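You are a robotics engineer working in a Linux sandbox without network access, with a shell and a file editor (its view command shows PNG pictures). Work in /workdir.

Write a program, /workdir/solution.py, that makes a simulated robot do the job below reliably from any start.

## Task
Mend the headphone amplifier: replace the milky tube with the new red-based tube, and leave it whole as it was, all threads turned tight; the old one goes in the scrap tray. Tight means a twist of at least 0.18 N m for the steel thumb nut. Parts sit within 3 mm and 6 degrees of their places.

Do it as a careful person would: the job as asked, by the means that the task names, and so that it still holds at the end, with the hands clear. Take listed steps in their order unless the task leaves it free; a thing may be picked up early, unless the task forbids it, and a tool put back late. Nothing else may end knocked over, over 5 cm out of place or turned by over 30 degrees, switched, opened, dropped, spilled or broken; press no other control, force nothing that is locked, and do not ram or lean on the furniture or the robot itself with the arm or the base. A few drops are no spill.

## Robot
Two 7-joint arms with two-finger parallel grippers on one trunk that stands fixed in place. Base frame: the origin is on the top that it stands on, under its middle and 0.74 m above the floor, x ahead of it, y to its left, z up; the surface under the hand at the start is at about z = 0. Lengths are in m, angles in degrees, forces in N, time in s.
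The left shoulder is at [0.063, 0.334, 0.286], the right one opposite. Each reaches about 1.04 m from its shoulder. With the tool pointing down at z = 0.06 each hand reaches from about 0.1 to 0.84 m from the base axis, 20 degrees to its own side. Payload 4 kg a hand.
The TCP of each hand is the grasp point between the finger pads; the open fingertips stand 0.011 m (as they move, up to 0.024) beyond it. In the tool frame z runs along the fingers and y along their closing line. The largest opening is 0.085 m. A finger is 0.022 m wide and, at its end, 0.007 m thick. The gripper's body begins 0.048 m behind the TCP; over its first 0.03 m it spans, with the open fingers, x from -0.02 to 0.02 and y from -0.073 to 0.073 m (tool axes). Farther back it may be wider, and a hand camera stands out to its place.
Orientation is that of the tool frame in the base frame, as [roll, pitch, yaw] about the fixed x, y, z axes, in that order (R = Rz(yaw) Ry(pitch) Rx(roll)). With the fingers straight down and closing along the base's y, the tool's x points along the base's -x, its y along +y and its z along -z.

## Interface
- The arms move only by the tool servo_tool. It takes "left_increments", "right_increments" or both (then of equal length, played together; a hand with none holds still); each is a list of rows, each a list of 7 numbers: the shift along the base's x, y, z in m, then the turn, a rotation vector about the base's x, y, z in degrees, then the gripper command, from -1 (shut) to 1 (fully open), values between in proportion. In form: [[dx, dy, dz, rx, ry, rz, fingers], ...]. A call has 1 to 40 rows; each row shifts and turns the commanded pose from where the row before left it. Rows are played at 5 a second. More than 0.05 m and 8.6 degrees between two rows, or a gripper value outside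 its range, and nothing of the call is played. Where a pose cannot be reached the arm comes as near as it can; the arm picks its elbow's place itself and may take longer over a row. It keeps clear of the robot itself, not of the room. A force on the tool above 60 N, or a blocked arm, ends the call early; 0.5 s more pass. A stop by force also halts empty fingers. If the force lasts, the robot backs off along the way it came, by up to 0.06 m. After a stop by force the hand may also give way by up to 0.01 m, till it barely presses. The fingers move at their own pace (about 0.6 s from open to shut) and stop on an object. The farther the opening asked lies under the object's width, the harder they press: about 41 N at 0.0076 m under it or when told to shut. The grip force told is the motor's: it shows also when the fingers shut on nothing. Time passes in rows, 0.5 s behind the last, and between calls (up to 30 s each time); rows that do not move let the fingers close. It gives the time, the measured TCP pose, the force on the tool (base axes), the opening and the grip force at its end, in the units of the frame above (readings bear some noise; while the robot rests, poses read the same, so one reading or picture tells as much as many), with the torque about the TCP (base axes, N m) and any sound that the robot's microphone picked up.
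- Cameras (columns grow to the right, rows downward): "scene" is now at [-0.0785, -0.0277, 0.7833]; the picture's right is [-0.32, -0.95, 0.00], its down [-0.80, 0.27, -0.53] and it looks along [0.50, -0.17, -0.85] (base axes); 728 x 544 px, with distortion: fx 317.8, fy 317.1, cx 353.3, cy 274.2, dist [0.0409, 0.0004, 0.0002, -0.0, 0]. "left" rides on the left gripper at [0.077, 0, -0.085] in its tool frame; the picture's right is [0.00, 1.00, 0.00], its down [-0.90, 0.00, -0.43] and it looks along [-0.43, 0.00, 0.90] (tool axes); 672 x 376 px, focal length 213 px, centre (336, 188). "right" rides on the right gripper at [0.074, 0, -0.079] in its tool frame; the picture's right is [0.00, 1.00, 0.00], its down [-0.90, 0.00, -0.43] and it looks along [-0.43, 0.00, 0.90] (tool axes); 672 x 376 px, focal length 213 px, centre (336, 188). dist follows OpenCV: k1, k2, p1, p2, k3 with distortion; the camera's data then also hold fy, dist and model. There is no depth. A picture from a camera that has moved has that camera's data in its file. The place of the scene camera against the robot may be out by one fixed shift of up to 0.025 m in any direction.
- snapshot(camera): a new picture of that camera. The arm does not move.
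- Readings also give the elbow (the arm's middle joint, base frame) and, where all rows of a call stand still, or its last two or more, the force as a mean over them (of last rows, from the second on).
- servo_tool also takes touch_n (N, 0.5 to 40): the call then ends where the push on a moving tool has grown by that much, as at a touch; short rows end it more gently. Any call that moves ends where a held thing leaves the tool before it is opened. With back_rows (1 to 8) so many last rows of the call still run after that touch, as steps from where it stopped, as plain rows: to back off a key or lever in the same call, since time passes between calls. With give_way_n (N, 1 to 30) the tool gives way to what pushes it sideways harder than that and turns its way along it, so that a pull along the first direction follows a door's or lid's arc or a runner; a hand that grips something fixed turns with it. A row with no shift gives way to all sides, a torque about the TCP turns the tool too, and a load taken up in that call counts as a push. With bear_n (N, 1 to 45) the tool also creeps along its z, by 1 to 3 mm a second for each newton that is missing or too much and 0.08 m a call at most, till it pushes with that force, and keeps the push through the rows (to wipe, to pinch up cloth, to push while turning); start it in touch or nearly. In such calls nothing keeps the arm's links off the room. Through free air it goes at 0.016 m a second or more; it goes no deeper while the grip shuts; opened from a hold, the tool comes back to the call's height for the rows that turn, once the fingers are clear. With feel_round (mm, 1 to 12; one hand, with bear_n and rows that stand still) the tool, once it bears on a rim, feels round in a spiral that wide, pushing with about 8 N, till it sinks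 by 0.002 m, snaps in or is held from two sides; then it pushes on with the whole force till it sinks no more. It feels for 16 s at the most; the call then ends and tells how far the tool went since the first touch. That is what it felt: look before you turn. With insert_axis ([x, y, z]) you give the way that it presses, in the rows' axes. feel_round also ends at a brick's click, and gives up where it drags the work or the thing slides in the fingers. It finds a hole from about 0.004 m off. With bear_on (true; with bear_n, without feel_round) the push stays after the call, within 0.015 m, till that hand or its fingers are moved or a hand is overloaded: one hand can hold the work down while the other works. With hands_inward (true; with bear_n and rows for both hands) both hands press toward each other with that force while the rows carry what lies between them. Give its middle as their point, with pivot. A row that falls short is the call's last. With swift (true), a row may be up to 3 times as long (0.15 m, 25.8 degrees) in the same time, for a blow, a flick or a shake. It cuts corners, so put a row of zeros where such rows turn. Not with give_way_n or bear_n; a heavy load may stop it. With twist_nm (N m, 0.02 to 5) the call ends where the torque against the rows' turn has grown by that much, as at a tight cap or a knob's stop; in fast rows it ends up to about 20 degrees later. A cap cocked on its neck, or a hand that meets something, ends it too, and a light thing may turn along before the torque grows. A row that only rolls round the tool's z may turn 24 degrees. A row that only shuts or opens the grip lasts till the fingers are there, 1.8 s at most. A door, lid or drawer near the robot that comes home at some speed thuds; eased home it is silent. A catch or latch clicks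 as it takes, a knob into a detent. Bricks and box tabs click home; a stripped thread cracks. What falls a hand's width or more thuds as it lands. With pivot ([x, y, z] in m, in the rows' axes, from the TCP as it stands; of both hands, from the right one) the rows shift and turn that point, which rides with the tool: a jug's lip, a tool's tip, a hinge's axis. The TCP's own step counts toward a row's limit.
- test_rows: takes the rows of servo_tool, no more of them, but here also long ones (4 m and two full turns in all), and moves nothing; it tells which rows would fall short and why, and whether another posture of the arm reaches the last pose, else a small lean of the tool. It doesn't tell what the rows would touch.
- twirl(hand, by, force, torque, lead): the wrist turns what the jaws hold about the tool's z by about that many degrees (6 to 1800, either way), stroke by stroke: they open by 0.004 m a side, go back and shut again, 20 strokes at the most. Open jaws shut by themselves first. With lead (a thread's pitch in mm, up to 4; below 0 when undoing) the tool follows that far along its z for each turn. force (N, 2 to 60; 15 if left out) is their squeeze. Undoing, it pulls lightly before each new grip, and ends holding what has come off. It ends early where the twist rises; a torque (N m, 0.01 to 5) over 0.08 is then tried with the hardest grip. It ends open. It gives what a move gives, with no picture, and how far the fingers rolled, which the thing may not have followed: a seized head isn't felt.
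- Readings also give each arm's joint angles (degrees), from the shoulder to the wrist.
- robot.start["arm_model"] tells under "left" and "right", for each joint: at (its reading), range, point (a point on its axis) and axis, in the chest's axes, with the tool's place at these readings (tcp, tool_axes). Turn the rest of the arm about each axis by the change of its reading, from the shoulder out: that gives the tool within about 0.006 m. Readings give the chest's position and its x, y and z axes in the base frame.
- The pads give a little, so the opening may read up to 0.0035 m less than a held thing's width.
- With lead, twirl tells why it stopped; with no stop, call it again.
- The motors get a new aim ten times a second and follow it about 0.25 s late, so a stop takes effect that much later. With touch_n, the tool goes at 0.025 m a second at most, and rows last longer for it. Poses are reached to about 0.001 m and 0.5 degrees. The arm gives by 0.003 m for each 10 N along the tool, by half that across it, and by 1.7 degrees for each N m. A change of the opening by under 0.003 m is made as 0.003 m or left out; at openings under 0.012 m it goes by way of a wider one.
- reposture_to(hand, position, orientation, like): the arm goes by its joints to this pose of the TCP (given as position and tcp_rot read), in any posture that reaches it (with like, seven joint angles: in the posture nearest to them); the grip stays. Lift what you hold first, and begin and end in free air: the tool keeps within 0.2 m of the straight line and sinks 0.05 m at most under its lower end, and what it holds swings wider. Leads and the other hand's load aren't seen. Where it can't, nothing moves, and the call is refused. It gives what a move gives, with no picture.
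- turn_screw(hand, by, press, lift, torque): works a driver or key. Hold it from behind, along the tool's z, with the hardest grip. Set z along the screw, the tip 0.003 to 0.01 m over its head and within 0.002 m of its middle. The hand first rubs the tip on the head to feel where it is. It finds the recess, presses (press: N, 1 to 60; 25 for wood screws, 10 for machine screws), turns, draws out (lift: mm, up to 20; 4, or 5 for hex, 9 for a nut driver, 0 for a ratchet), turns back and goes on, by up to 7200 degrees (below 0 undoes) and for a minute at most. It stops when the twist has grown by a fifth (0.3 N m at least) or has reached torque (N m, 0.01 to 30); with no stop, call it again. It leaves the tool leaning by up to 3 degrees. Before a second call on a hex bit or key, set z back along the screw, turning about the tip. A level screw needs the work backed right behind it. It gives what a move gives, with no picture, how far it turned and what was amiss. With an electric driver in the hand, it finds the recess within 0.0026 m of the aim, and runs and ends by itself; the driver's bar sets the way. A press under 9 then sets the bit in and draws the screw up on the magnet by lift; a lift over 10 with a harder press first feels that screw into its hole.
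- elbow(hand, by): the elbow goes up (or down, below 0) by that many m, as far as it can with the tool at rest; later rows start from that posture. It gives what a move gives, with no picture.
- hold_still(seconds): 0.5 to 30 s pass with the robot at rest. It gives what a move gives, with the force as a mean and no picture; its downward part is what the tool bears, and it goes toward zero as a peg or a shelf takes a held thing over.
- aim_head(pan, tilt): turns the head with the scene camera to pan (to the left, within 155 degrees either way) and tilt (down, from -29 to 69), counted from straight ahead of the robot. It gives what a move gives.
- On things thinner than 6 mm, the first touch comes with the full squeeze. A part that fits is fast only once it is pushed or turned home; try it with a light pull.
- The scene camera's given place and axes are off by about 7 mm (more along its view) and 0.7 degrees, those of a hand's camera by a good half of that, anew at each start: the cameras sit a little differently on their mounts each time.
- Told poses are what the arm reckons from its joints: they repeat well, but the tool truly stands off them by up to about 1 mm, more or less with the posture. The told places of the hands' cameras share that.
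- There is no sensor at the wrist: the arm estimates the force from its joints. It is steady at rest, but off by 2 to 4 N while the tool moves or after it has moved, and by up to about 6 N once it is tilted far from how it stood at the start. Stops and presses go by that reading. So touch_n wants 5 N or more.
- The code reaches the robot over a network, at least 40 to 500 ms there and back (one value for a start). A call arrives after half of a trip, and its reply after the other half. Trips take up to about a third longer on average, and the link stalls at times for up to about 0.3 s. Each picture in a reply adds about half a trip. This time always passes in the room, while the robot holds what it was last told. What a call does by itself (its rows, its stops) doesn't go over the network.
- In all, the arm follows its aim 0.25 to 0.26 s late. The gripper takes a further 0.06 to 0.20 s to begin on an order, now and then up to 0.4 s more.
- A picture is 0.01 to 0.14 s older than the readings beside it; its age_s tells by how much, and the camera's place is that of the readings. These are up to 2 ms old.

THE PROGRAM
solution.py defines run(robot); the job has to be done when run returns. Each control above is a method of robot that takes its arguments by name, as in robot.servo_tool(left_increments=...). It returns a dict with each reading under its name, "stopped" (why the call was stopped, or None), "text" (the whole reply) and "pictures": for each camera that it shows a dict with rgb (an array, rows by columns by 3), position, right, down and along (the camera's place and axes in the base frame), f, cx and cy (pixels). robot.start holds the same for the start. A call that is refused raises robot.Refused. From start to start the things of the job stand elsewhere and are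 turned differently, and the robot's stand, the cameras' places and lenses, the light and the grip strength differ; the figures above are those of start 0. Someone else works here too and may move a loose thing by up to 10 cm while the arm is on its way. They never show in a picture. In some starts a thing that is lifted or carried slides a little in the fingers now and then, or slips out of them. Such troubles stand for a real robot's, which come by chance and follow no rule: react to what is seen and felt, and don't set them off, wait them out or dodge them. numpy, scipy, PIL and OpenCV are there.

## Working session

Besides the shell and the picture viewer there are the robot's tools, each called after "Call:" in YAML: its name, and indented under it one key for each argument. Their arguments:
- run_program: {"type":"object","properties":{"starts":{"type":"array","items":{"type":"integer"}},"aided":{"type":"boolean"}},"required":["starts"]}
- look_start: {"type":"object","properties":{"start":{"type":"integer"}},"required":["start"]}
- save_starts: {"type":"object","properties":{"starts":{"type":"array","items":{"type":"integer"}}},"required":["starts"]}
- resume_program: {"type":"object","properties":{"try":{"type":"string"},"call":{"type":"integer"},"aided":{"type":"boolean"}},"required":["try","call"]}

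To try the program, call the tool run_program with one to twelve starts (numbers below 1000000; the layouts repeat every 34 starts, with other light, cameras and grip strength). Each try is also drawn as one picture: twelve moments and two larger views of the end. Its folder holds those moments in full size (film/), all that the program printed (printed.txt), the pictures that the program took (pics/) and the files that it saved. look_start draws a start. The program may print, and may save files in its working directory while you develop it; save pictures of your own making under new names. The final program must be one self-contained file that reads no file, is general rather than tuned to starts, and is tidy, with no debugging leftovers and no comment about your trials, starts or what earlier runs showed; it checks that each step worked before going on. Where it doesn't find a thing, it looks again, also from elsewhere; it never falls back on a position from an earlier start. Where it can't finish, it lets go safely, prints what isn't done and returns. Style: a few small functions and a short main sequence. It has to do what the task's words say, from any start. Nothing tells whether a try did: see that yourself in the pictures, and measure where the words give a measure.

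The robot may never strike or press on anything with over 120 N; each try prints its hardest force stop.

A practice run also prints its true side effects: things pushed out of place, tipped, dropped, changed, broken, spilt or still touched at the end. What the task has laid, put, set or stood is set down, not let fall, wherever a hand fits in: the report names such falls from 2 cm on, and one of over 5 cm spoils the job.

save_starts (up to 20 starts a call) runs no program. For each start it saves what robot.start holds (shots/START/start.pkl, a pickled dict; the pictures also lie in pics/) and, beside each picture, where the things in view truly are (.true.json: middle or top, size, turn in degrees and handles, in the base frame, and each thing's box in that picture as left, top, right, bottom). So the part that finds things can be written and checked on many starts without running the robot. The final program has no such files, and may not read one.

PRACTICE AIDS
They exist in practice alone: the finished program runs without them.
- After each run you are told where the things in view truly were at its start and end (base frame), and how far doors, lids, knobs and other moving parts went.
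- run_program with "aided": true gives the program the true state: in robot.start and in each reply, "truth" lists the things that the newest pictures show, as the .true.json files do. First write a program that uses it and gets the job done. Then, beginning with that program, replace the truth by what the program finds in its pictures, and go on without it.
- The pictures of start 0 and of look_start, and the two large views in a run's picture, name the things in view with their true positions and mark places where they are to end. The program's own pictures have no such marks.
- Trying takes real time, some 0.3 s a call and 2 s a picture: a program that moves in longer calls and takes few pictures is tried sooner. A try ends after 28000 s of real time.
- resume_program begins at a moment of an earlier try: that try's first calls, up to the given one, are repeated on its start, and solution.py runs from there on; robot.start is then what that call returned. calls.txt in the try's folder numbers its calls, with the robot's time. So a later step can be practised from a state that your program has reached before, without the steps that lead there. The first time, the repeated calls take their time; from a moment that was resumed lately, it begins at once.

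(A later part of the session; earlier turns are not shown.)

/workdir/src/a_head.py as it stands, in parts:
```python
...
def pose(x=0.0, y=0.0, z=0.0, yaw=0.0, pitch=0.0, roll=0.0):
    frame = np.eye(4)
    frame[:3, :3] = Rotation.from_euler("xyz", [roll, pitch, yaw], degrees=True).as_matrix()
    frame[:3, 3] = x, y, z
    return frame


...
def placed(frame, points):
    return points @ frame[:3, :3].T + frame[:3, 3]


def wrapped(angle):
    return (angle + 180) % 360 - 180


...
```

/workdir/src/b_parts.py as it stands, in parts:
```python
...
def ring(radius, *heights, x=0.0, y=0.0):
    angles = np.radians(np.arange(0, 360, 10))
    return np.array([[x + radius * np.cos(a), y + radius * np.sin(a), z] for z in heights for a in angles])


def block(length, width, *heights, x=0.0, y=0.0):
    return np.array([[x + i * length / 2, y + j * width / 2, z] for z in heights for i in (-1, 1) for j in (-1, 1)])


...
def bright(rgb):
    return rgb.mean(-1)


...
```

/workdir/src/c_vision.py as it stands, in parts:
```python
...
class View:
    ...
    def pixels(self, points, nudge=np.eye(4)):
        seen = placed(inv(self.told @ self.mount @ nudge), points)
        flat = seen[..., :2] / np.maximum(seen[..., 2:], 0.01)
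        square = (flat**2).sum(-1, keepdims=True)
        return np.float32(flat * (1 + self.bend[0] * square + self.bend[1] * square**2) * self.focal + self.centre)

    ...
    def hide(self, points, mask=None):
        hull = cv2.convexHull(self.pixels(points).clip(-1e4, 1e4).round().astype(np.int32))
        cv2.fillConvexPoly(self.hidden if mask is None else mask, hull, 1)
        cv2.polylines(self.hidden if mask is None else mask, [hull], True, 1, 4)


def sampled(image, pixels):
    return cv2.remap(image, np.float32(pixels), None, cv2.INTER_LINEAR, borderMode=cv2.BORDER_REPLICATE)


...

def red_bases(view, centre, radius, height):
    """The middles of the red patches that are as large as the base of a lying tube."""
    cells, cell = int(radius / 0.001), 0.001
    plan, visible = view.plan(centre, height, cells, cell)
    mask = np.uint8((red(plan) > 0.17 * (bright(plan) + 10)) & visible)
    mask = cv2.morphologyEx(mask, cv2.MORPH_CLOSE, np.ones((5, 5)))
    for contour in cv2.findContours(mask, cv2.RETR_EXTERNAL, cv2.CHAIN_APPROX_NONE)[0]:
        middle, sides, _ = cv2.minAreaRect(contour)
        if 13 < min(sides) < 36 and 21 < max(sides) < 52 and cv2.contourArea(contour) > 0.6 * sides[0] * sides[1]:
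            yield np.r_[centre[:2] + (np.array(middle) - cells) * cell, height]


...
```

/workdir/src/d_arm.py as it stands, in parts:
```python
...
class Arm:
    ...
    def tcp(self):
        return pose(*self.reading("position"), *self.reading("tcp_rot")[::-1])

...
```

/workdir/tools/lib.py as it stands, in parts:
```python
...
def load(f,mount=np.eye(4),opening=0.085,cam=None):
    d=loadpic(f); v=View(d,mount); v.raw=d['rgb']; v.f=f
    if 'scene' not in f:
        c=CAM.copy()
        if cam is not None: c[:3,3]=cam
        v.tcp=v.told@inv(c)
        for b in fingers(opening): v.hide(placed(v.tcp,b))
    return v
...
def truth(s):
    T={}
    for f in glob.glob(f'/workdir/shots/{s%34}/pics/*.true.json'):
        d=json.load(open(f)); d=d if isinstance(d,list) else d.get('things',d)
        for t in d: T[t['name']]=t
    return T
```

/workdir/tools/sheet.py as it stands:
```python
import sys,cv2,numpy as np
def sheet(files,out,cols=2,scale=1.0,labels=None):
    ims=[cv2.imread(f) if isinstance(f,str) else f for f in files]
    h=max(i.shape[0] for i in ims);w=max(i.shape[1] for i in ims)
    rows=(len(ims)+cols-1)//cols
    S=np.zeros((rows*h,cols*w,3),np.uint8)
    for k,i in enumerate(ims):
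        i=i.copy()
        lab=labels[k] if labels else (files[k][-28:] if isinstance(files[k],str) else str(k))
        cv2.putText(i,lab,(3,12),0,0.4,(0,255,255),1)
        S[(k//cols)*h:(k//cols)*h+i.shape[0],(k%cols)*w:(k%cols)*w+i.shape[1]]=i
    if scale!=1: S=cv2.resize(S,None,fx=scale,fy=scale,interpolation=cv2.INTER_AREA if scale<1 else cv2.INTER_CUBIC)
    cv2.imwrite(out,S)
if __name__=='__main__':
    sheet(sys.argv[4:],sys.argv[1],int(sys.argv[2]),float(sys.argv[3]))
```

View /workdir/view/s1.png

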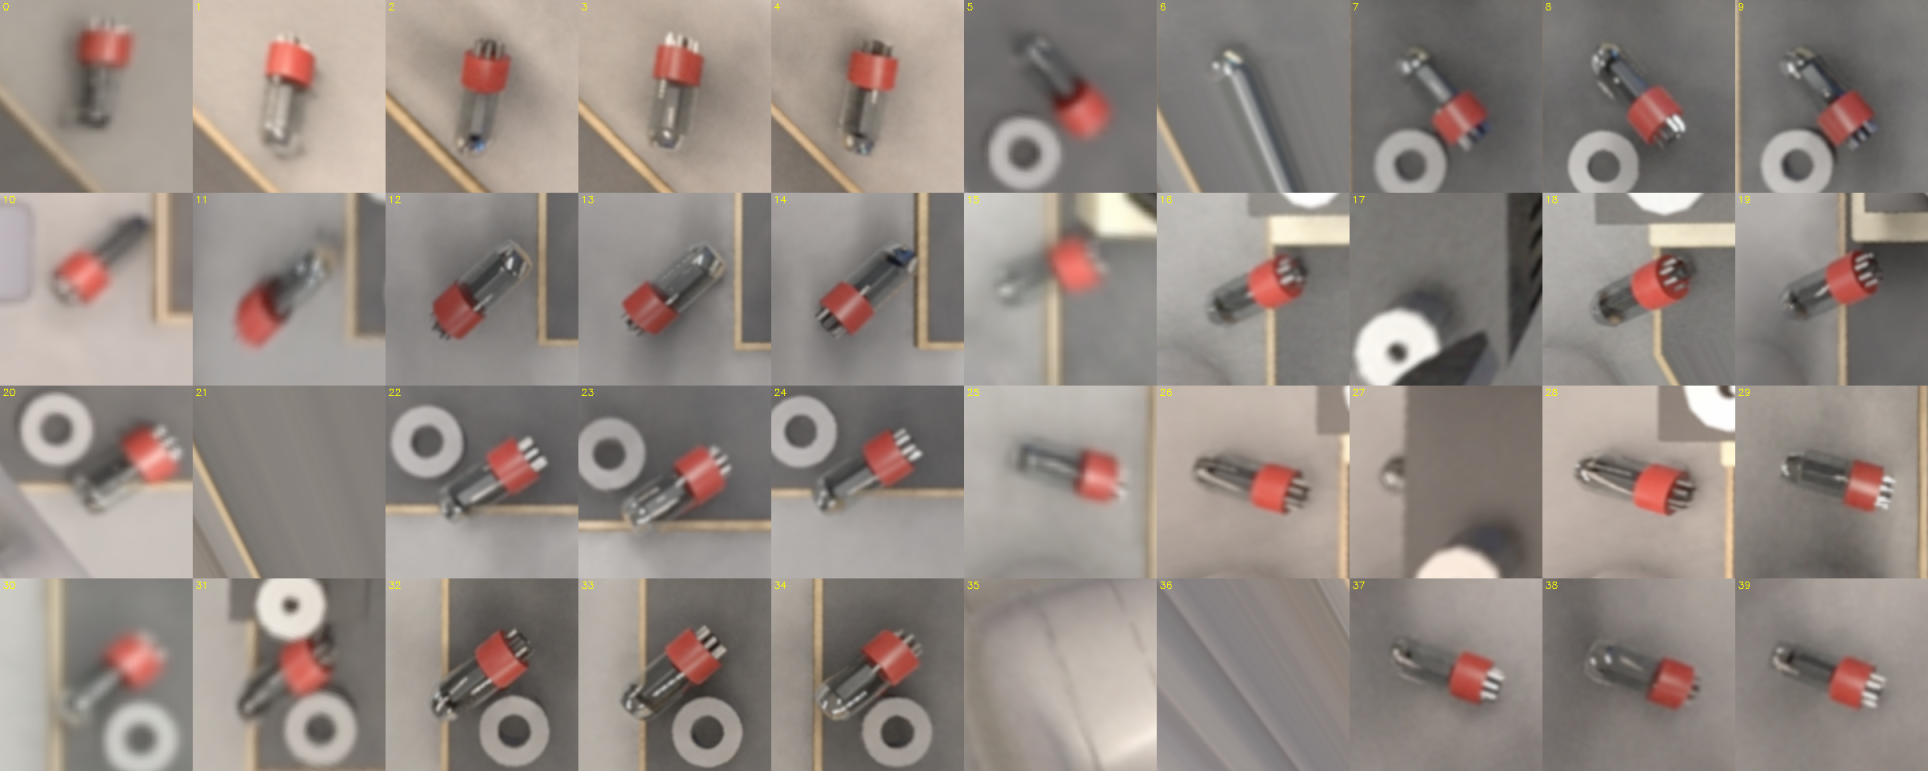

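```bash
cd /workdir; python3 - <<'EOF'
s=open('src/c_vision.py').read()
s=s[:s.index("def red_bases")]+'''def redness(rgb):
    return np.clip(red(rgb) / (bright(rgb) + 10) / 0.2 - 0.2, 0, 1)


def red_patches(view, centre, radius, height):
    """The middles of the red patches that are as large as the base of a lying tube."""
    cells, cell = int(radius / 0.001), 0.001
    plan, visible = view.plan(centre, height, cells, cell)
    mask = cv2.morphologyEx(np.uint8((redness(plan) > 0.55) & visible), cv2.MORPH_CLOSE, np.ones((5, 5)))
    for contour in cv2.findContours(mask, cv2.RETR_EXTERNAL, cv2.CHAIN_APPROX_NONE)[0]:
        sides, area = cv2.minAreaRect(contour)[1], cv2.moments(contour)
        if 13 < min(sides) < 36 and 21 < max(sides) < 52 and area["m00"] > 0.6 * sides[0] * sides[1]:
            yield np.r_[centre[:2] + (np.array([area["m10"], area["m01"]]) / area["m00"] - cells) * cell, height]


def lying_match(view, patch, yaw):
    """How well a tube that points to yaw explains a red patch, and where the middle of its base then is."""
    eye, frame = (view.told @ view.mount)[:3, 3], pose(*patch, yaw, 90)
    side = ring(0.0145, *np.linspace(-0.0095, 0.0095, 9))
    facing = np.maximum((side * [1, 1, 0]) @ frame[:3, :3].T @ (eye - patch), 0)
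    rays = placed(frame, side) - eye
    frame[:3, 3] += patch - eye - np.average(rays * (patch[2] - eye[2]) / rays[:, 2:], 0, facing)
    base = np.average(redness(sampled(view.rgb, view.pixels(placed(frame, side))[None]))[0], 0, facing)
    glass = view.pixels(placed(frame, np.mgrid[0:1, -0.012:0.0121:0.002, 0.02:0.051:0.002][:, 0].T))
    steps = abs(np.diff(np.log(bright(sampled(view.rgb, glass)) + 10), axis=1)) * (sampled(view.hidden, glass) == 0)[:, 1:]
    return base, np.minimum(steps, 0.1).mean()*10, frame[:3, 3]
'''
open('src/c_vision.py','w').write(s)
EOF
cat > /tmp/t4.py <<'EOF'
import sys; sys.path.insert(0,'tools')
from lib import *
H={0:261,1:130,2:41,3:62,5:341,8:34,9:206,11:212,14:165,15:218,18:162,30:311}
for s in (0,1,2,3,5,8,9,11,14,15,18,30):
    T=truth(s).get('red-based tube'); C=np.load(f'/tmp/cal{s}.npy')
    print(s,T and (T['centre'],T['tilt']),H[s])
    fs=sorted(glob.glob(f'runs/021_start{s}/pics/*.png'))[3:]
    main=fs[3][-9:]; z=T['centre'][2] if T else 0.014
    for k,f in enumerate(fs):
        v=load(f,C[1] if f.endswith(main) else np.eye(4))
        out=''
        B=list(red_patches(v,np.array([0.25,0]),0.65,0.019) if k<7 else red_patches(v,v.tcp[:2,3],0.15,z))
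        for c in [ring(0.022,0.01,0.022,x=0.248,y=-0.013),block(0.22,0.15,0.01,0.06,y=0.033)]+[block(0.58,0.005,0,0.01,y=0.077+a) for a in(-.1325,.1325)]+[block(0.005,0.27,0,0.01,y=0.077,x=a) for a in(-.2875,.2875)]: v.hide(placed(C[0],c))
        for b in B:
            Y=np.arange(0,360,3); R=[lying_match(v,b,y) for y in Y]; a=np.array([r[0] for r in R]); g=np.array([r[1] for r in R])
            i=(a+0.25*g).argmax(); c=R[i][2]+0.0175*np.array([np.cos(np.radians(Y[i])),np.sin(np.radians(Y[i])),0])
            out+=f' | {c[0]*1000:.0f} {c[1]*1000:.0f} e{wrapped(Y[i]-H[s])} base e{wrapped(2*(Y[a.argmax()]-H[s]))//2} {a.max():.2f} {a.min():.2f} glass e{wrapped(Y[g.argmax()]-H[s])} {g[i]:.2f} {g[i-60]:.2f}'
        if k>6 or (k==3 and out): print('  ',f[-13:-4],out)
EOF
python3 /tmp/t4.py
```

```text
0 ([0.315, 0.068, 0.014], 92) 261
   012_right  | 313 64 e-3 base e-3 0.84 0.66 glass e0 0.69 0.12
   026_right  | 314 68 e-3 base e-3 0.85 0.69 glass e-3 0.76 0.13
   029_right  | 314 68 e-3 base e0 0.74 0.58 glass e-3 0.74 0.10
   033_right  | 314 67 e-3 base e0 0.76 0.59 glass e-3 0.82 0.15
   036_right  | 314 69 e-3 base e0 0.89 0.72 glass e-3 0.78 0.15
   040_right  | 313 67 e-3 base e-3 0.77 0.60 glass e-3 0.78 0.17
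   044_right  | 316 67 e3 base e3 0.81 0.65 glass e-3 0.79 0.18
1 ([0.197, -0.302, 0.024], 92) 130
   /026_left  | 195 -301 e2 base e2 0.81 0.59 glass e2 0.83 0.18
   /030_left  | 195 -302 e-1 base e-1 0.83 0.62 glass e-1 0.82 0.13
   /034_left  | 195 -302 e5 base e5 0.86 0.67 glass e5 0.82 0.18
   /038_left  | 194 -303 e5 base e2 0.85 0.65 glass e5 0.79 0.20
2 ([0.139, -0.001, 0.014], 92) 41
   012_right  | 141 6 e4 base e4 0.84 0.70 glass e-2 0.64 0.14
   026_right  | 140 -1 e-2 base e-2 0.80 0.65 glass e-2 0.81 0.11
   029_right  | 139 1 e1 base e1 0.79 0.64 glass e4 0.78 0.17
   033_right  | 139 -1 e1 base e-2 0.77 0.63 glass e1 0.88 0.14
   036_right  | 140 -1 e-2 base e1 0.85 0.70 glass e-2 0.78 0.17
   040_right  | 140 -0 e-2 base e-2 0.82 0.64 glass e-8 0.79 0.15
   044_right  | 138 -1 e4 base e1 0.78 0.61 glass e4 0.83 0.18
3 ([0.087, -0.117, 0.014], 92) 62
   /012_left  | 91 -118 e-2 base e1 0.72 0.57 glass e-2 0.79 0.08
   /026_left  | 87 -117 e1 base e1 0.81 0.63 glass e1 0.79 0.15
   /029_left  | 88 -117 e-2 base e-2 0.80 0.66 glass e-2 0.73 0.16
   /033_left  | 88 -116 e1 base e1 0.77 0.62 glass e1 0.78 0.22
5 None 341
   028_right  | 119 -509 e7 base e1 0.81 0.65 glass e-5 0.71 0.13
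   032_right  | 118 -503 e4 base e1 0.83 0.68 glass e4 0.80 0.15
   036_right  | 126 -510 e7 base e4 0.81 0.65 glass e7 0.75 0.12
8 ([0.3, 0.051, 0.018], 102) 34
   011_right  | 305 50 e-13 base e-4 0.81 0.68 glass e-13 0.77 0.12
   026_right  | 303 52 e-1 base e2 0.80 0.62 glass e-1 0.77 0.24
   029_right  | 303 52 e-4 base e-7 0.81 0.65 glass e-1 0.69 0.20
   033_right  | 302 50 e-1 base e-4 0.88 0.73 glass e-1 0.79 0.19
   036_right  | 302 52 e2 base e2 0.78 0.56 glass e2 0.71 0.36
   040_right  | 303 52 e-4 base e-4 0.80 0.60 glass e-4 0.75 0.30
   044_right  | 303 52 e5 base e2 0.92 0.75 glass e5 0.83 0.25
9 ([0.122, -0.243, 0.021], 108) 206
   /012_left  | 121 -248 e4 base e10 0.88 0.72 glass e4 0.72 0.16
   034_right  | 119 -245 e4 base e1 0.87 0.70 glass e4 0.72 0.17
11 ([0.216, -0.37, 0.024], 92) 212
   030_right  | 220 -368 e-5 base e1 0.85 0.63 glass e-11 0.63 0.12
   034_right  | 214 -375 e-5 base e1 0.86 0.65 glass e-20 0.46 0.19
   038_right  | 214 -364 e-2 base e1 0.89 0.67 glass e-5 0.47 0.13
14 ([0.072, -0.226, 0.014], 92) 165
   /012_left  | 73 -226 e3 base e3 0.90 0.74 glass e0 0.87 0.10
   032_right  | 74 -223 e0 base e0 0.71 0.53 glass e0 0.75 0.17
15 ([0.205, 0.041, 0.024], 92) 218
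   012_right  | 228 62 e-164 base e13 0.90 0.71 glass e-137 0.37 0.22
   026_right  | 204 40 e1 base e1 0.90 0.67 glass e1 0.56 0.16
   029_right  | 204 40 e4 base e1 0.86 0.65 glass e13 0.45 0.15
   033_right  | 204 40 e1 base e1 0.85 0.65 glass e1 0.69 0.21
   036_right  | 205 41 e1 base e1 0.92 0.69 glass e1 0.58 0.17
   040_right  | 204 40 e4 base e1 0.86 0.64 glass e97 0.46 0.16
   044_right  | 203 39 e1 base e1 0.87 0.66 glass e-2 0.65 0.22
18 ([0.129, -0.488, 0.014], 92) 162
   028_right  | 128 -484 e-3 base e-3 0.86 0.66 glass e-3 0.70 0.17
   032_right  | 130 -487 e0 base e0 0.88 0.70 glass e0 0.76 0.14
   036_right  | 125 -487 e-3 base e0 0.86 0.67 glass e-3 0.86 0.16
30 ([0.084, -0.238, 0.014], 92) 311
   /012_left  | 89 -237 e4 base e1 0.76 0.60 glass e7 0.76 0.08
```

```bash
cd /workdir && ls && ls src tools runs && cat src/a_head.py src/b_parts.py
```

```text
pics
runs
shots
solution.py
src
start0
tools
view
runs:
003_start3
004_start0
005_start0
006_start0
007_start0
008_start0
009_start0
010_start17
011_start17
012_start0
013_start0
014_start0
015_start0
016_start0
017_start0
018_start0
019_start0
020_start0
021_start0
021_start1
021_start11
021_start14
021_start15
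021_start18
021_start2
021_start3
021_start30
021_start5
021_start8
021_start9

src:
a_head.py
b_parts.py
c_vision.py
d_arm.py
x_collect.py

tools:
base.py
dims.py
lib.py
sheet.py
summ.py
vis0.py
"""Mend the headphone amplifier: swap its milky tube for the new red-based one.

Poses are 4 x 4 matrices, lengths are metres and angles are degrees. The amplifier's
frame lies on the table under the middle socket, x along the cage, y to the rear.
"""
from dataclasses import dataclass, field
from itertools import product

import cv2
import numpy as np
from scipy.optimize import least_squares
from scipy.spatial.transform import Rotation

inv, norm = np.linalg.inv, np.linalg.norm


class Trouble(Exception):
    """A step did not work."""


# ---------------------------------------------------------------- poses

def pose(x=0.0, y=0.0, z=0.0, yaw=0.0, pitch=0.0, roll=0.0):
    frame = np.eye(4)
    frame[:3, :3] = Rotation.from_euler("xyz", [roll, pitch, yaw], degrees=True).as_matrix()
    frame[:3, 3] = x, y, z
    return frame


def moved(frame, shift=(0, 0, 0), turn=(0, 0, 0)):
    """The frame shifted along, and turned about, the base's axes."""
    frame = frame.copy()
    frame[:3, :3] = Rotation.from_rotvec(turn, degrees=True).as_matrix() @ frame[:3, :3]
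    frame[:3, 3] += shift
    return frame


def raised(frame, by):
    return moved(frame, (0, 0, by))


def step_between(a, b):
    """The shift and the turn that take frame a to frame b."""
    return b[:3, 3] - a[:3, 3], Rotation.from_matrix(b[:3, :3] @ a[:3, :3].T).as_rotvec(degrees=True)


def placed(frame, points):
    return points @ frame[:3, :3].T + frame[:3, 3]


def wrapped(angle):
    return (angle + 180) % 360 - 180


def heading(vector):
    return np.degrees(np.arctan2(vector[1], vector[0]))


def downward(x=0.0, y=0.0, z=0.0, yaw=0.0, pitch=0.0, roll=0.0):
    """A tool pose with the fingers down and the camera on the side of yaw.

    Pitch leans the hand toward its camera, roll along the fingers' closing line.
    """
    return pose(x, y, z, yaw, pitch, roll) @ np.diag([1.0, -1, -1, 1])


# ---------------------------------------------------------------- what things look like

def ring(radius, *heights, x=0.0, y=0.0):
    angles = np.radians(np.arange(0, 360, 10))
    return np.array([[x + radius * np.cos(a), y + radius * np.sin(a), z] for z in heights for a in angles])


def block(length, width, *heights, x=0.0, y=0.0):
    return np.array([[x + i * length / 2, y + j * width / 2, z] for z in heights for i in (-1, 1) for j in (-1, 1)])


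def rounded(corners, radius):
    ball = np.vstack([ring(np.cos(a), np.sin(a))[::3] for a in np.radians(np.arange(-90, 91, 30))])
    inner = corners - radius * np.sign(corners - corners.mean(0))
    return (inner[:, None] + radius * ball).reshape(-1, 3)


def bright(rgb):
    return rgb.mean(-1)


def dark(rgb):
    return -rgb.mean(-1)


def red(rgb):
    return 0.25 * np.maximum(rgb[..., 0] - 2 * rgb[..., 1] + rgb[..., 1:].min(-1), 0)


def blue(rgb):
    return 0.5 * np.maximum(rgb[..., 2] - rgb[..., 0], 0)


def orange(rgb):
    return 0.25 * (rgb[..., 0] - rgb[..., 2])


ANY = None
POST, BOARD_TOP = 0.072, 0.010

NUTS_ON = [(ring(0.0126, 0.166, x=x), bright) for x in (-POST, POST)]
CAGE_ON = [(block(0.178, 0.056, 0.151), ANY), (block(0.178, 0.056, 0.059, 0.151), dark)]
CHASSIS = [(rounded(block(0.0695, 0.0473, 0.05, 0.115, x=x, y=0.0784), 0.006), dark) for x in (-0.05, 0.05)] + [
    (rounded(block(0.22, 0.1483, 0.01, 0.0598, y=0.033), 0.003), bright)]
MAT = [(block(0.5705, 0.26, BOARD_TOP, y=0.077), dark)]
TRAY = [(rounded(block(0.13, 0.10, 0.0, 0.025), 0.005), orange)]
NUT = [(ring(0.0032, 0.015), dark), (ring(0.0126, 0.015), bright)]
CAGE = [(block(0.178, 0.056, 0.092), ANY), (block(0.178, 0.056, 0, 0.092), ANY)]
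BAR = [(block(0.162, 0.018, 0, 0.008), blue)]
SHIELD = [(ring(0.0085, 0.076), ANY), (ring(0.019, 0.076), ANY), (ring(0.019, 0, 0.076), ANY)]
TUBE = [(np.vstack([ring(0.013, 0.027, 0.062), ring(0.007, 0.071)]), ANY), (ring(0.0142, 0.008, 0.027), red)]


def fingers(opening):
    """The corners of both fingers, and of the palm, in the tool frame."""
    tip, pad = 0.0245 - 1.85 * opening**2, opening / 2
    finger = np.vstack([block(0.023, 0.009, tip, tip - 0.04, y=pad + 0.0045),
                        block(0.026, 0.02, tip - 0.05, y=pad + 0.02),
                        block(0.04, 0.055, -0.075, y=0.045)])
    return [finger, finger * [1, -1, 1], block(0.04, 0.06, -0.06, -0.075)]
```

```bash
cd /workdir && cat src/c_vision.py src/d_arm.py src/x_collect.py tools/lib.py
```

```text
# ---------------------------------------------------------------- seeing

class View:
    """A picture, its camera, and a mask of the pixels in which something else is in the way."""

    def __init__(self, picture, mount=np.eye(4)):
        self.told = pose(*picture["position"])
        self.told[:3, :3] = Rotation.from_matrix(np.transpose([picture[k] for k in ("right", "down", "along")])).as_matrix()
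        self.mount = mount
        self.focal = np.array([picture["f"], picture.get("fy", picture["f"])])
        self.centre = np.array([picture["cx"], picture["cy"]])
        self.bend = picture.get("dist", (0, 0))[:2]
        self.rgb = cv2.GaussianBlur(np.float32(picture["rgb"]), (0, 0), 0.7)
        self.hidden = np.ones(self.rgb.shape[:2], np.uint8)
        self.hidden[3:-3, 3:-3] = 0

    def pixels(self, points, nudge=np.eye(4)):
        seen = placed(inv(self.told @ self.mount @ nudge), points)
        flat = seen[..., :2] / np.maximum(seen[..., 2:], 0.01)
        square = (flat**2).sum(-1, keepdims=True)
        return np.float32(flat * (1 + self.bend[0] * square + self.bend[1] * square**2) * self.focal + self.centre)

    def plan(self, centre, height, cells, cell):
        """The plane at this height as seen from above, and where it is in plain view."""
        grid = np.mgrid[-cells:cells + 1, -cells:cells + 1].T * cell + centre[:2]
        pixels = self.pixels(np.dstack([grid, np.full(grid.shape[:2], height)]))
        return sampled(self.rgb, pixels), sampled(self.hidden, pixels) == 0

    def hide(self, points, mask=None):
        hull = cv2.convexHull(self.pixels(points).clip(-1e4, 1e4).round().astype(np.int32))
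        cv2.fillConvexPoly(self.hidden if mask is None else mask, hull, 1)
        cv2.polylines(self.hidden if mask is None else mask, [hull], True, 1, 4)


def sampled(image, pixels):
    return cv2.remap(image, np.float32(pixels), None, cv2.INTER_LINEAR, borderMode=cv2.BORDER_REPLICATE)


def outline(corners, flat, spacing):
    """Points spaced along the outline of a convex body whose corners appear at flat, and its outward normals there."""
    first = cv2.convexHull(np.float32(flat), returnPoints=False)[:, 0]
    second = np.roll(first, -1)
    sides = flat[second] - flat[first]
    ends = np.r_[0, norm(sides, axis=1).cumsum()]
    count = int(np.clip(ends[-1] / spacing, 12, 200))
    side, share = divmod(np.interp((np.arange(count) + 0.5) * ends[-1] / count, ends, np.arange(len(ends))), 1)
    side, share = side.astype(int), share[:, None]
    normals = sides[side, ::-1] * [1, -1]
    return corners[first[side]] * (1 - share) + corners[second[side]] * share, normals / norm(normals, axis=1)[:, None]


def edges(view, shapes, frame, reach):
    """Looks, up to reach pixels away, for the edges of the shapes, of which each hides those after it.

    Returns for each visible outline point its place in the frame, its normal, the pixel of the
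    nearest strong edge and how clear that edge is, from 0 to 1.
    """
    mask, steps, found = view.hidden.copy(), np.arange(-reach - 1, reach + 1.1, 0.5), []
    for corners, tone in shapes:
        points, normals = outline(corners, view.pixels(placed(frame, corners)), 3)
        pixels = view.pixels(placed(frame, points))
        visible = sampled(mask, pixels[None])[0] == 0
        view.hide(placed(frame, corners), mask)
        line = pixels[:, None] + steps[:, None] * normals[:, None]
        before, after = (sampled(view.rgb, line + sign * normals[:, None, ::-1] * [1, -1]) for sign in (-1, 1))
        if tone:
            before, after = tone(before), tone(after)
        rise, drift = -np.gradient(before + after, axis=1), (after - before) / 2
        if not tone:
            rise, drift = norm(rise, axis=2) / 1.7, norm(drift, axis=2) / 1.7
        rows, peak = np.arange(len(points)), 1 + (rise * np.exp(-(steps / (reach + 1))**2))[:, 1:-1].argmax(1)
        low, top, high = (rise[rows, peak + k] for k in (-1, 0, 1))
        offset = steps[peak] + np.clip((high - low) / np.maximum(4 * (2 * top - low - high), 1e-6), -0.5, 0.5)
        clear = np.maximum(top, 0)**2 / (top**2 + 4 * drift[rows, peak]**2 + 4)
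        found.append(np.c_[points, normals, pixels + offset[:, None] * normals, clear][visible])
    return np.hsplit(np.vstack(found), [3, 5, 7])


def nudge(values):
    return pose(*values[:3], *values[:2:-1])


def fit(views, shapes, frame, slack, mount_slack=(0,) * 6, reaches=(6, 4, 3, 2, 1.5, 1.5)):
    """Fits the outlines to the pictures' edges.

    The slack tells how far the frame may be off along and about its x, y and z. Returns the
    frame, the correction of the camera's mount and the share of the outlines that was seen.
    """
    scale, state = np.r_[slack, mount_slack], np.zeros(12)

    def errors(state):
        now, mount = frame @ nudge((state * scale)[:6]), nudge((state * scale)[6:])
        return np.concatenate([((view.pixels(placed(now, points), mount) - pixels) * normals).sum(1)
                               for view, (points, normals, pixels, _) in zip(views, found)])

    mounts = [view.mount for view in views]
    for reach in reaches:
        for view, mount in zip(views, mounts):
            view.mount = mount @ nudge((state * scale)[6:])
        found = [edges(view, shapes, frame @ nudge((state * scale)[:6]), reach) for view in views]
        for view, mount in zip(views, mounts):
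            view.mount = mount
        clear = np.vstack([item[3] for item in found])[:, 0]
        error = errors(state)
        slopes = np.transpose([(errors(state + 0.01 * unit) - error) / 0.01 if size else 0 * error for unit, size in zip(np.eye(12), scale)])
        for _ in range(4):
            weight = clear / (1 + (3 * error / reach)**2)**2
            step = -np.linalg.solve(slopes.T * weight @ slopes + np.eye(12), slopes.T * weight @ error + state)
            state, error = state + step, error + slopes @ step
    support = (clear / (1 + error**4)).sum() / (len(clear) + 5)
    return frame @ nudge((state * scale)[:6]), nudge((state * scale)[6:]), support


def search(view, shapes, frame, radius, turns=(0,), cell=0.0015, count=4):
    """The likeliest frames within radius of the given one, turned about the vertical by one of turns."""
    bodies = [placed(frame, corners) - [*frame[:2, 3], 0] for corners, _ in shapes]
    inner, border = int(radius / cell), int(max(norm(body[:, :2], axis=1).max() for body in bodies) / cell) + 2
    size, scores = 2 * inner + 1, np.zeros((len(turns), 2 * inner + 1, 2 * inner + 1), np.float32)
    for body, (_, tone) in zip(bodies, shapes):
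        points, normals = outline(body, body[:, :2] / (1 - body[:, 2:]), 4 * cell)
        plan, visible = view.plan(frame[:3, 3], points[:, 2].mean(), inner + border, cell)
        plan = cv2.GaussianBlur((tone or bright)(plan), (0, 0), 1)
        fall = -np.gradient(plan, axis=1) - 1j * np.gradient(plan, axis=0)
        power = 1 if tone else 2
        fall = np.complex64((fall / np.hypot(abs(fall), 2 / power**2))**power * visible)
        for score, turn in zip(scores, np.exp(1j * np.radians(turns))):
            for place, normal in zip(points[:, :2] @ [1, 1j] * turn / cell, normals @ [1, 1j] * turn):
                column, row = border + round(place.real), border + round(place.imag)
                score += (fall[row:row + size, column:column + size] * np.complex64(normal.conjugate()**power)).real
    frames = []
    for _ in range(count):
        turn, row, column = np.unravel_index(scores.argmax(), scores.shape)
        frames.append(moved(frame, ((column - inner) * cell, (row - inner) * cell, 0), (0, 0, turns[turn])))
        scores[max(turn - 3, 0):turn + 4, max(row - 6, 0):row + 7, max(column - 6, 0):column + 7] = -np.inf
    return frames


def redness(rgb):
    return np.clip(red(rgb) / (bright(rgb) + 10) / 0.2 - 0.2, 0, 1)


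def red_patches(view, centre, radius, height):
    """The middles of the red patches that are as large as the base of a lying tube."""
    cells, cell = int(radius / 0.001), 0.001
    plan, visible = view.plan(centre, height, cells, cell)
    mask = cv2.morphologyEx(np.uint8((redness(plan) > 0.55) & visible), cv2.MORPH_CLOSE, np.ones((5, 5)))
    for contour in cv2.findContours(mask, cv2.RETR_EXTERNAL, cv2.CHAIN_APPROX_NONE)[0]:
        sides, area = cv2.minAreaRect(contour)[1], cv2.moments(contour)
        if 13 < min(sides) < 36 and 21 < max(sides) < 52 and area["m00"] > 0.6 * sides[0] * sides[1]:
            yield np.r_[centre[:2] + (np.array([area["m10"], area["m01"]]) / area["m00"] - cells) * cell, height]


def lying_match(view, patch, yaw):
    """How well a tube that points to yaw explains a red patch, and where the middle of its base then is."""
    eye, frame = (view.told @ view.mount)[:3, 3], pose(*patch, yaw, 90)
    side = ring(0.0145, *np.linspace(-0.0095, 0.0095, 9))
    facing = np.maximum((side * [1, 1, 0]) @ frame[:3, :3].T @ (eye - patch), 0)
    rays = placed(frame, side) - eye
    frame[:3, 3] += patch - eye - np.average(rays * (patch[2] - eye[2]) / rays[:, 2:], 0, facing)
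    base = np.average(redness(sampled(view.rgb, view.pixels(placed(frame, side))[None]))[0], 0, facing)
    glass = view.pixels(placed(frame, np.mgrid[0:1, -0.012:0.0121:0.002, 0.02:0.051:0.002][:, 0].T))
    steps = abs(np.diff(np.log(bright(sampled(view.rgb, glass)) + 10), axis=1)) * (sampled(view.hidden, glass) == 0)[:, 1:]
    return base, np.minimum(steps, 0.1).mean()*10, frame[:3, 3]


# ---------------------------------------------------------------- arms

UPPER_ARM, FOREARM, HAND = 0.4208, 0.3144, 0.3095
WIDEST = 0.085


class Arm:
    """One arm, with the pose that it was last told and its camera's correction."""

    def __init__(self, robot, side):
        self.robot, self.side = robot, side
        self.sign = 1 if side == "left" else -1
        self.shoulder = np.array([0.06, 0.33 * self.sign, 0]) + robot.start["chest position"]
        self.reply, self.opening, self.mount = robot.start, WIDEST, np.eye(4)
        self.aim = self.tcp

    def reading(self, name):
        return np.array(self.reply[f"{self.side}_{name}"], float)

    @property
    def tcp(self):
        return pose(*self.reading("position"), *self.reading("tcp_rot")[::-1])

    def look(self):
        return View(self.robot.snapshot(camera=self.side)["pictures"][self.side], self.mount)

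    def joints(self, tcp):
        """The joint angles for a pose with the elbow up, None where the arm is too long or short."""
        wrist = tcp[:3, 3] - HAND * tcp[:3, 2] - self.shoulder
        span = norm(wrist)
        if not 0.25 < span < 0.73:
            return None
        lift = np.arccos(wrist[2] / span) - np.arccos((UPPER_ARM**2 + span**2 - FOREARM**2) / (2 * UPPER_ARM * span))
        bend = np.arccos((span**2 - UPPER_ARM**2 - FOREARM**2) / (2 * UPPER_ARM * FOREARM))
        lift, bend, swing = np.degrees(lift), np.degrees(bend), heading(wrist)
        hand = inv(pose(yaw=swing, pitch=lift + bend)) @ tcp @ np.diag([-1, -1, 1, 1])
        twist, tilt, roll = Rotation.from_matrix(hand[:3, :3]).as_euler("ZYZ", degrees=True)
        return np.array([-self.sign * swing, lift, 0, bend, self.sign * twist, tilt, self.sign * roll])

    def reaches(self, tcp, roll=165):
        joints = self.joints(tcp)
        return joints is not None and abs(joints[4]) < 120 and 15 < joints[5] < 114 and abs(joints[6]) < roll

    def line(self, start, end, step=0.04):
        """Poses along a straight line, rolled the way round that the wrist's range allows."""
        axis = np.cross(start[:3, 2], end[:3, 2])
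        lean = axis / max(norm(axis), 1e-9) * np.degrees(np.arctan2(norm(axis), start[:3, 2] @ end[:3, 2]))
        shift = end[:3, 3] - start[:3, 3]
        unrolled = moved(start, shift, lean)
        roll = heading(unrolled[:3, :3].T @ end[:3, 0])
        first, last = self.joints(start), self.joints(unrolled)
        if first is not None and last is not None:
            wrist = self.sign * (first[6] + wrapped(last[6] - first[6])) + roll
            roll += wrapped(wrist) - wrist
        count = int(np.ceil(max(norm(shift) / step, np.hypot(norm(lean), roll) / 8, 1)))
        return [moved(start, shift * t, lean * t) @ pose(yaw=roll * t) for t in np.arange(1, count + 1) / count]

    def rows(self, poses):
        """The rows that lead through the poses, and the pose in which they end."""
        rows, aim = [], self.aim
        for target in poses:
            shift, turn = step_between(aim, target)
            shift, turn = shift.round(4), turn.round(1)
            rows.append([*map(float, shift), *map(float, turn), 2 * self.opening / WIDEST - 1])
            aim = moved(aim, shift, turn)
        return {f"{self.side}_increments": rows}, aim

    def can_follow(self, corners):
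        """Asks the robot whether straight lines through these poses are within reach and clear of itself."""
        poses = []
        for start, end in zip([self.aim, *corners], corners):
            poses += self.line(start, end)[::-1][::5][::-1]
        return "every row is in reach" in self.robot.test_rows(**self.rows(poses)[0])["text"]

    def follow(self, poses, **options):
        """Goes through the poses. Returns True if the call was ended by a touch."""
        for first in range(0, len(poses), 40):
            rows, self.aim = self.rows(poses[first:first + 40])
            self.reply = self.robot.servo_tool(**rows, **options)
            stopped, short = self.reply["stopped"], "out of reach" in self.reply["text"]
            if stopped or short:
                self.aim = self.tcp
                if short or "as much as was asked" not in stopped:
                    raise Trouble(stopped or f"the {self.side} arm fell short")
                return True
        return False

    def move(self, target, step=0.04, **options):
        return self.follow(self.line(self.aim, target, step), **options)

    def grip(self, opening):
        """Sets the fingers' opening and returns the width at which they stopped."""
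        self.opening = opening
        self.follow([self.aim])
        return float(self.reading("grip_width"))

    def reposture(self, target):
        roll, pitch, yaw = Rotation.from_matrix(target[:3, :3]).as_euler("xyz", degrees=True).tolist()
        self.reply = self.robot.reposture_to(hand=self.side, position=target[:3, 3].tolist(),
                                             orientation=[roll, pitch, yaw], like=self.joints(target).tolist())
        self.aim = self.tcp

    @property
    def rest(self):
        """A pose beside the robot, from which the camera looks back at the arm's foot."""
        return downward(0.12, 0.66 * self.sign, 0.36, 80 * self.sign)
class View:
    def __init__(s,p,m): pass
def run(robot):
    arms=[Arm(robot,'left'),Arm(robot,'right')]
    for a in arms:
        a.reposture(a.rest); print(a.reply['time_s'],a.reading('joint angles'),a.joints(a.rest).round(1),a.reply['stopped'],[l for l in a.reply['text'].split('\n') if not l.startswith(('time','left_','right_','chest','head','truth'))])
    robot.aim_head(pan=0,tilt=69)
    T=robot.snapshot(camera='scene')['truth']
    for a in arms: T=T+robot.snapshot(camera=a.side)['truth']
    c=[t for t in T if t['name']=='tube cage'][0]; amp=pose(*c['centre'][:2],0,c['yaw'])
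    arm=min(arms,key=lambda a:abs(norm((amp[:3,3]-a.shoulder)[:2])-0.44)); print(arm.side)
    def go(a,t):
        if not a.reaches(t): print('no ik');return False
        top=max(a.aim[2,3],t[2,3],0.22)
        cs=[raised(a.aim,top-a.aim[2,3]),raised(t,top-t[2,3]),t]
        if not a.can_follow(cs): print('no path'); return False
        P=[]
        for s,e in zip([a.aim]+cs,cs): P+=a.line(s,e)
        a.follow(P); print(a.reply['time_s'],a.reading('joint angles'),a.joints(t).round(1),(step_between(a.aim,a.tcp)[0]*1000).round(1)); return True
    az=heading(amp[:3,3]-arm.shoulder)
    for dy,z in ((0,0.3),(-100,0.22),(100,0.22),(0,0.21)):
        if go(arm,downward(*placed(amp,np.array([0,0.02,z])),az+dy)): arm.look()
    t=[t for t in T if t['name']=='red-based tube']
    if not t: print('no tube'); return
    p=np.array(t[0]['centre']); print('tube',p)
    for a in (arm,[b for b in arms if b is not arm][0]):
        n=0
        az=heading(p-a.shoulder)
        for dy,z in ((0,0.21),(-90,0.21),(90,0.21),(0,0.13),(-90,0.13),(90,0.13)):
            if z<0.2 and norm((p-amp[:3,3])[:2])<0.17: continue
            if go(a,downward(p[0],p[1],z,az+dy)): a.look(); n+=1
        if n: break
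        go(a,a.rest)
import json,glob,sys,time,re
import numpy as np,cv2
np.set_printoptions(precision=4,suppress=True,linewidth=200)
for _f in sorted(glob.glob('/workdir/src/[a-h]_*.py')): exec(compile(open(_f).read(),_f,'exec'))
sys.path.insert(0,'/workdir/tools')
from sheet import sheet
CAM=np.eye(4); CAM[:3,:3]=Rotation.from_matrix(np.array([[0,1,0],[-0.903,0,-0.43],[-0.43,0,0.903]]).T).as_matrix(); CAM[:3,3]=0.0755,0,-0.082
def loadpic(f):
    d=json.load(open(f[:-4]+'.json')); d['rgb']=cv2.imread(f)[:,:,::-1].copy(); return d
def load(f,mount=np.eye(4),opening=0.085,cam=None):
    d=loadpic(f); v=View(d,mount); v.raw=d['rgb']; v.f=f
    if 'scene' not in f:
        c=CAM.copy()
        if cam is not None: c[:3,3]=cam
        v.tcp=v.told@inv(c)
        for b in fingers(opening): v.hide(placed(v.tcp,b))
    return v
def draw(v,items,k=2,reach=1.5,crop=None):
    im=cv2.resize(np.ascontiguousarray(v.raw[:,:,::-1]),None,fx=k,fy=k,interpolation=cv2.INTER_CUBIC)
    for shapes,fr in items:
        P,N,U,C=edges(v,shapes,fr,reach); px=v.pixels(placed(fr,P))
        for p,u,c in zip(px,U,C[:,0]):
            good=c/(1+np.linalg.norm(p-u)**4)
            cv2.circle(im,tuple(((p+.5)*k*16-8).astype(int).tolist()),12,(0,255,0) if good>.5 else (255,0,255),-1,cv2.LINE_AA,4)
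    if crop is not None:
        c=(v.pixels(crop[0][None])[0]*k).astype(int); r=crop[1]*k
        im=cv2.copyMakeBorder(im,r,r,r,r,0); c=np.clip(c,0,np.array(im.shape[1::-1])-2*r); im=im[c[1]:c[1]+2*r,c[0]:c[0]+2*r]
    return im
def show(fr): return np.r_[fr[:3,3]*1000,Rotation.from_matrix(fr[:3,:3]).as_euler('xyz',degrees=True)].round(2)
def truth(s):
    T={}
    for f in glob.glob(f'/workdir/shots/{s%34}/pics/*.true.json'):
        d=json.load(open(f)); d=d if isinstance(d,list) else d.get('things',d)
        for t in d: T[t['name']]=t
    return T
```

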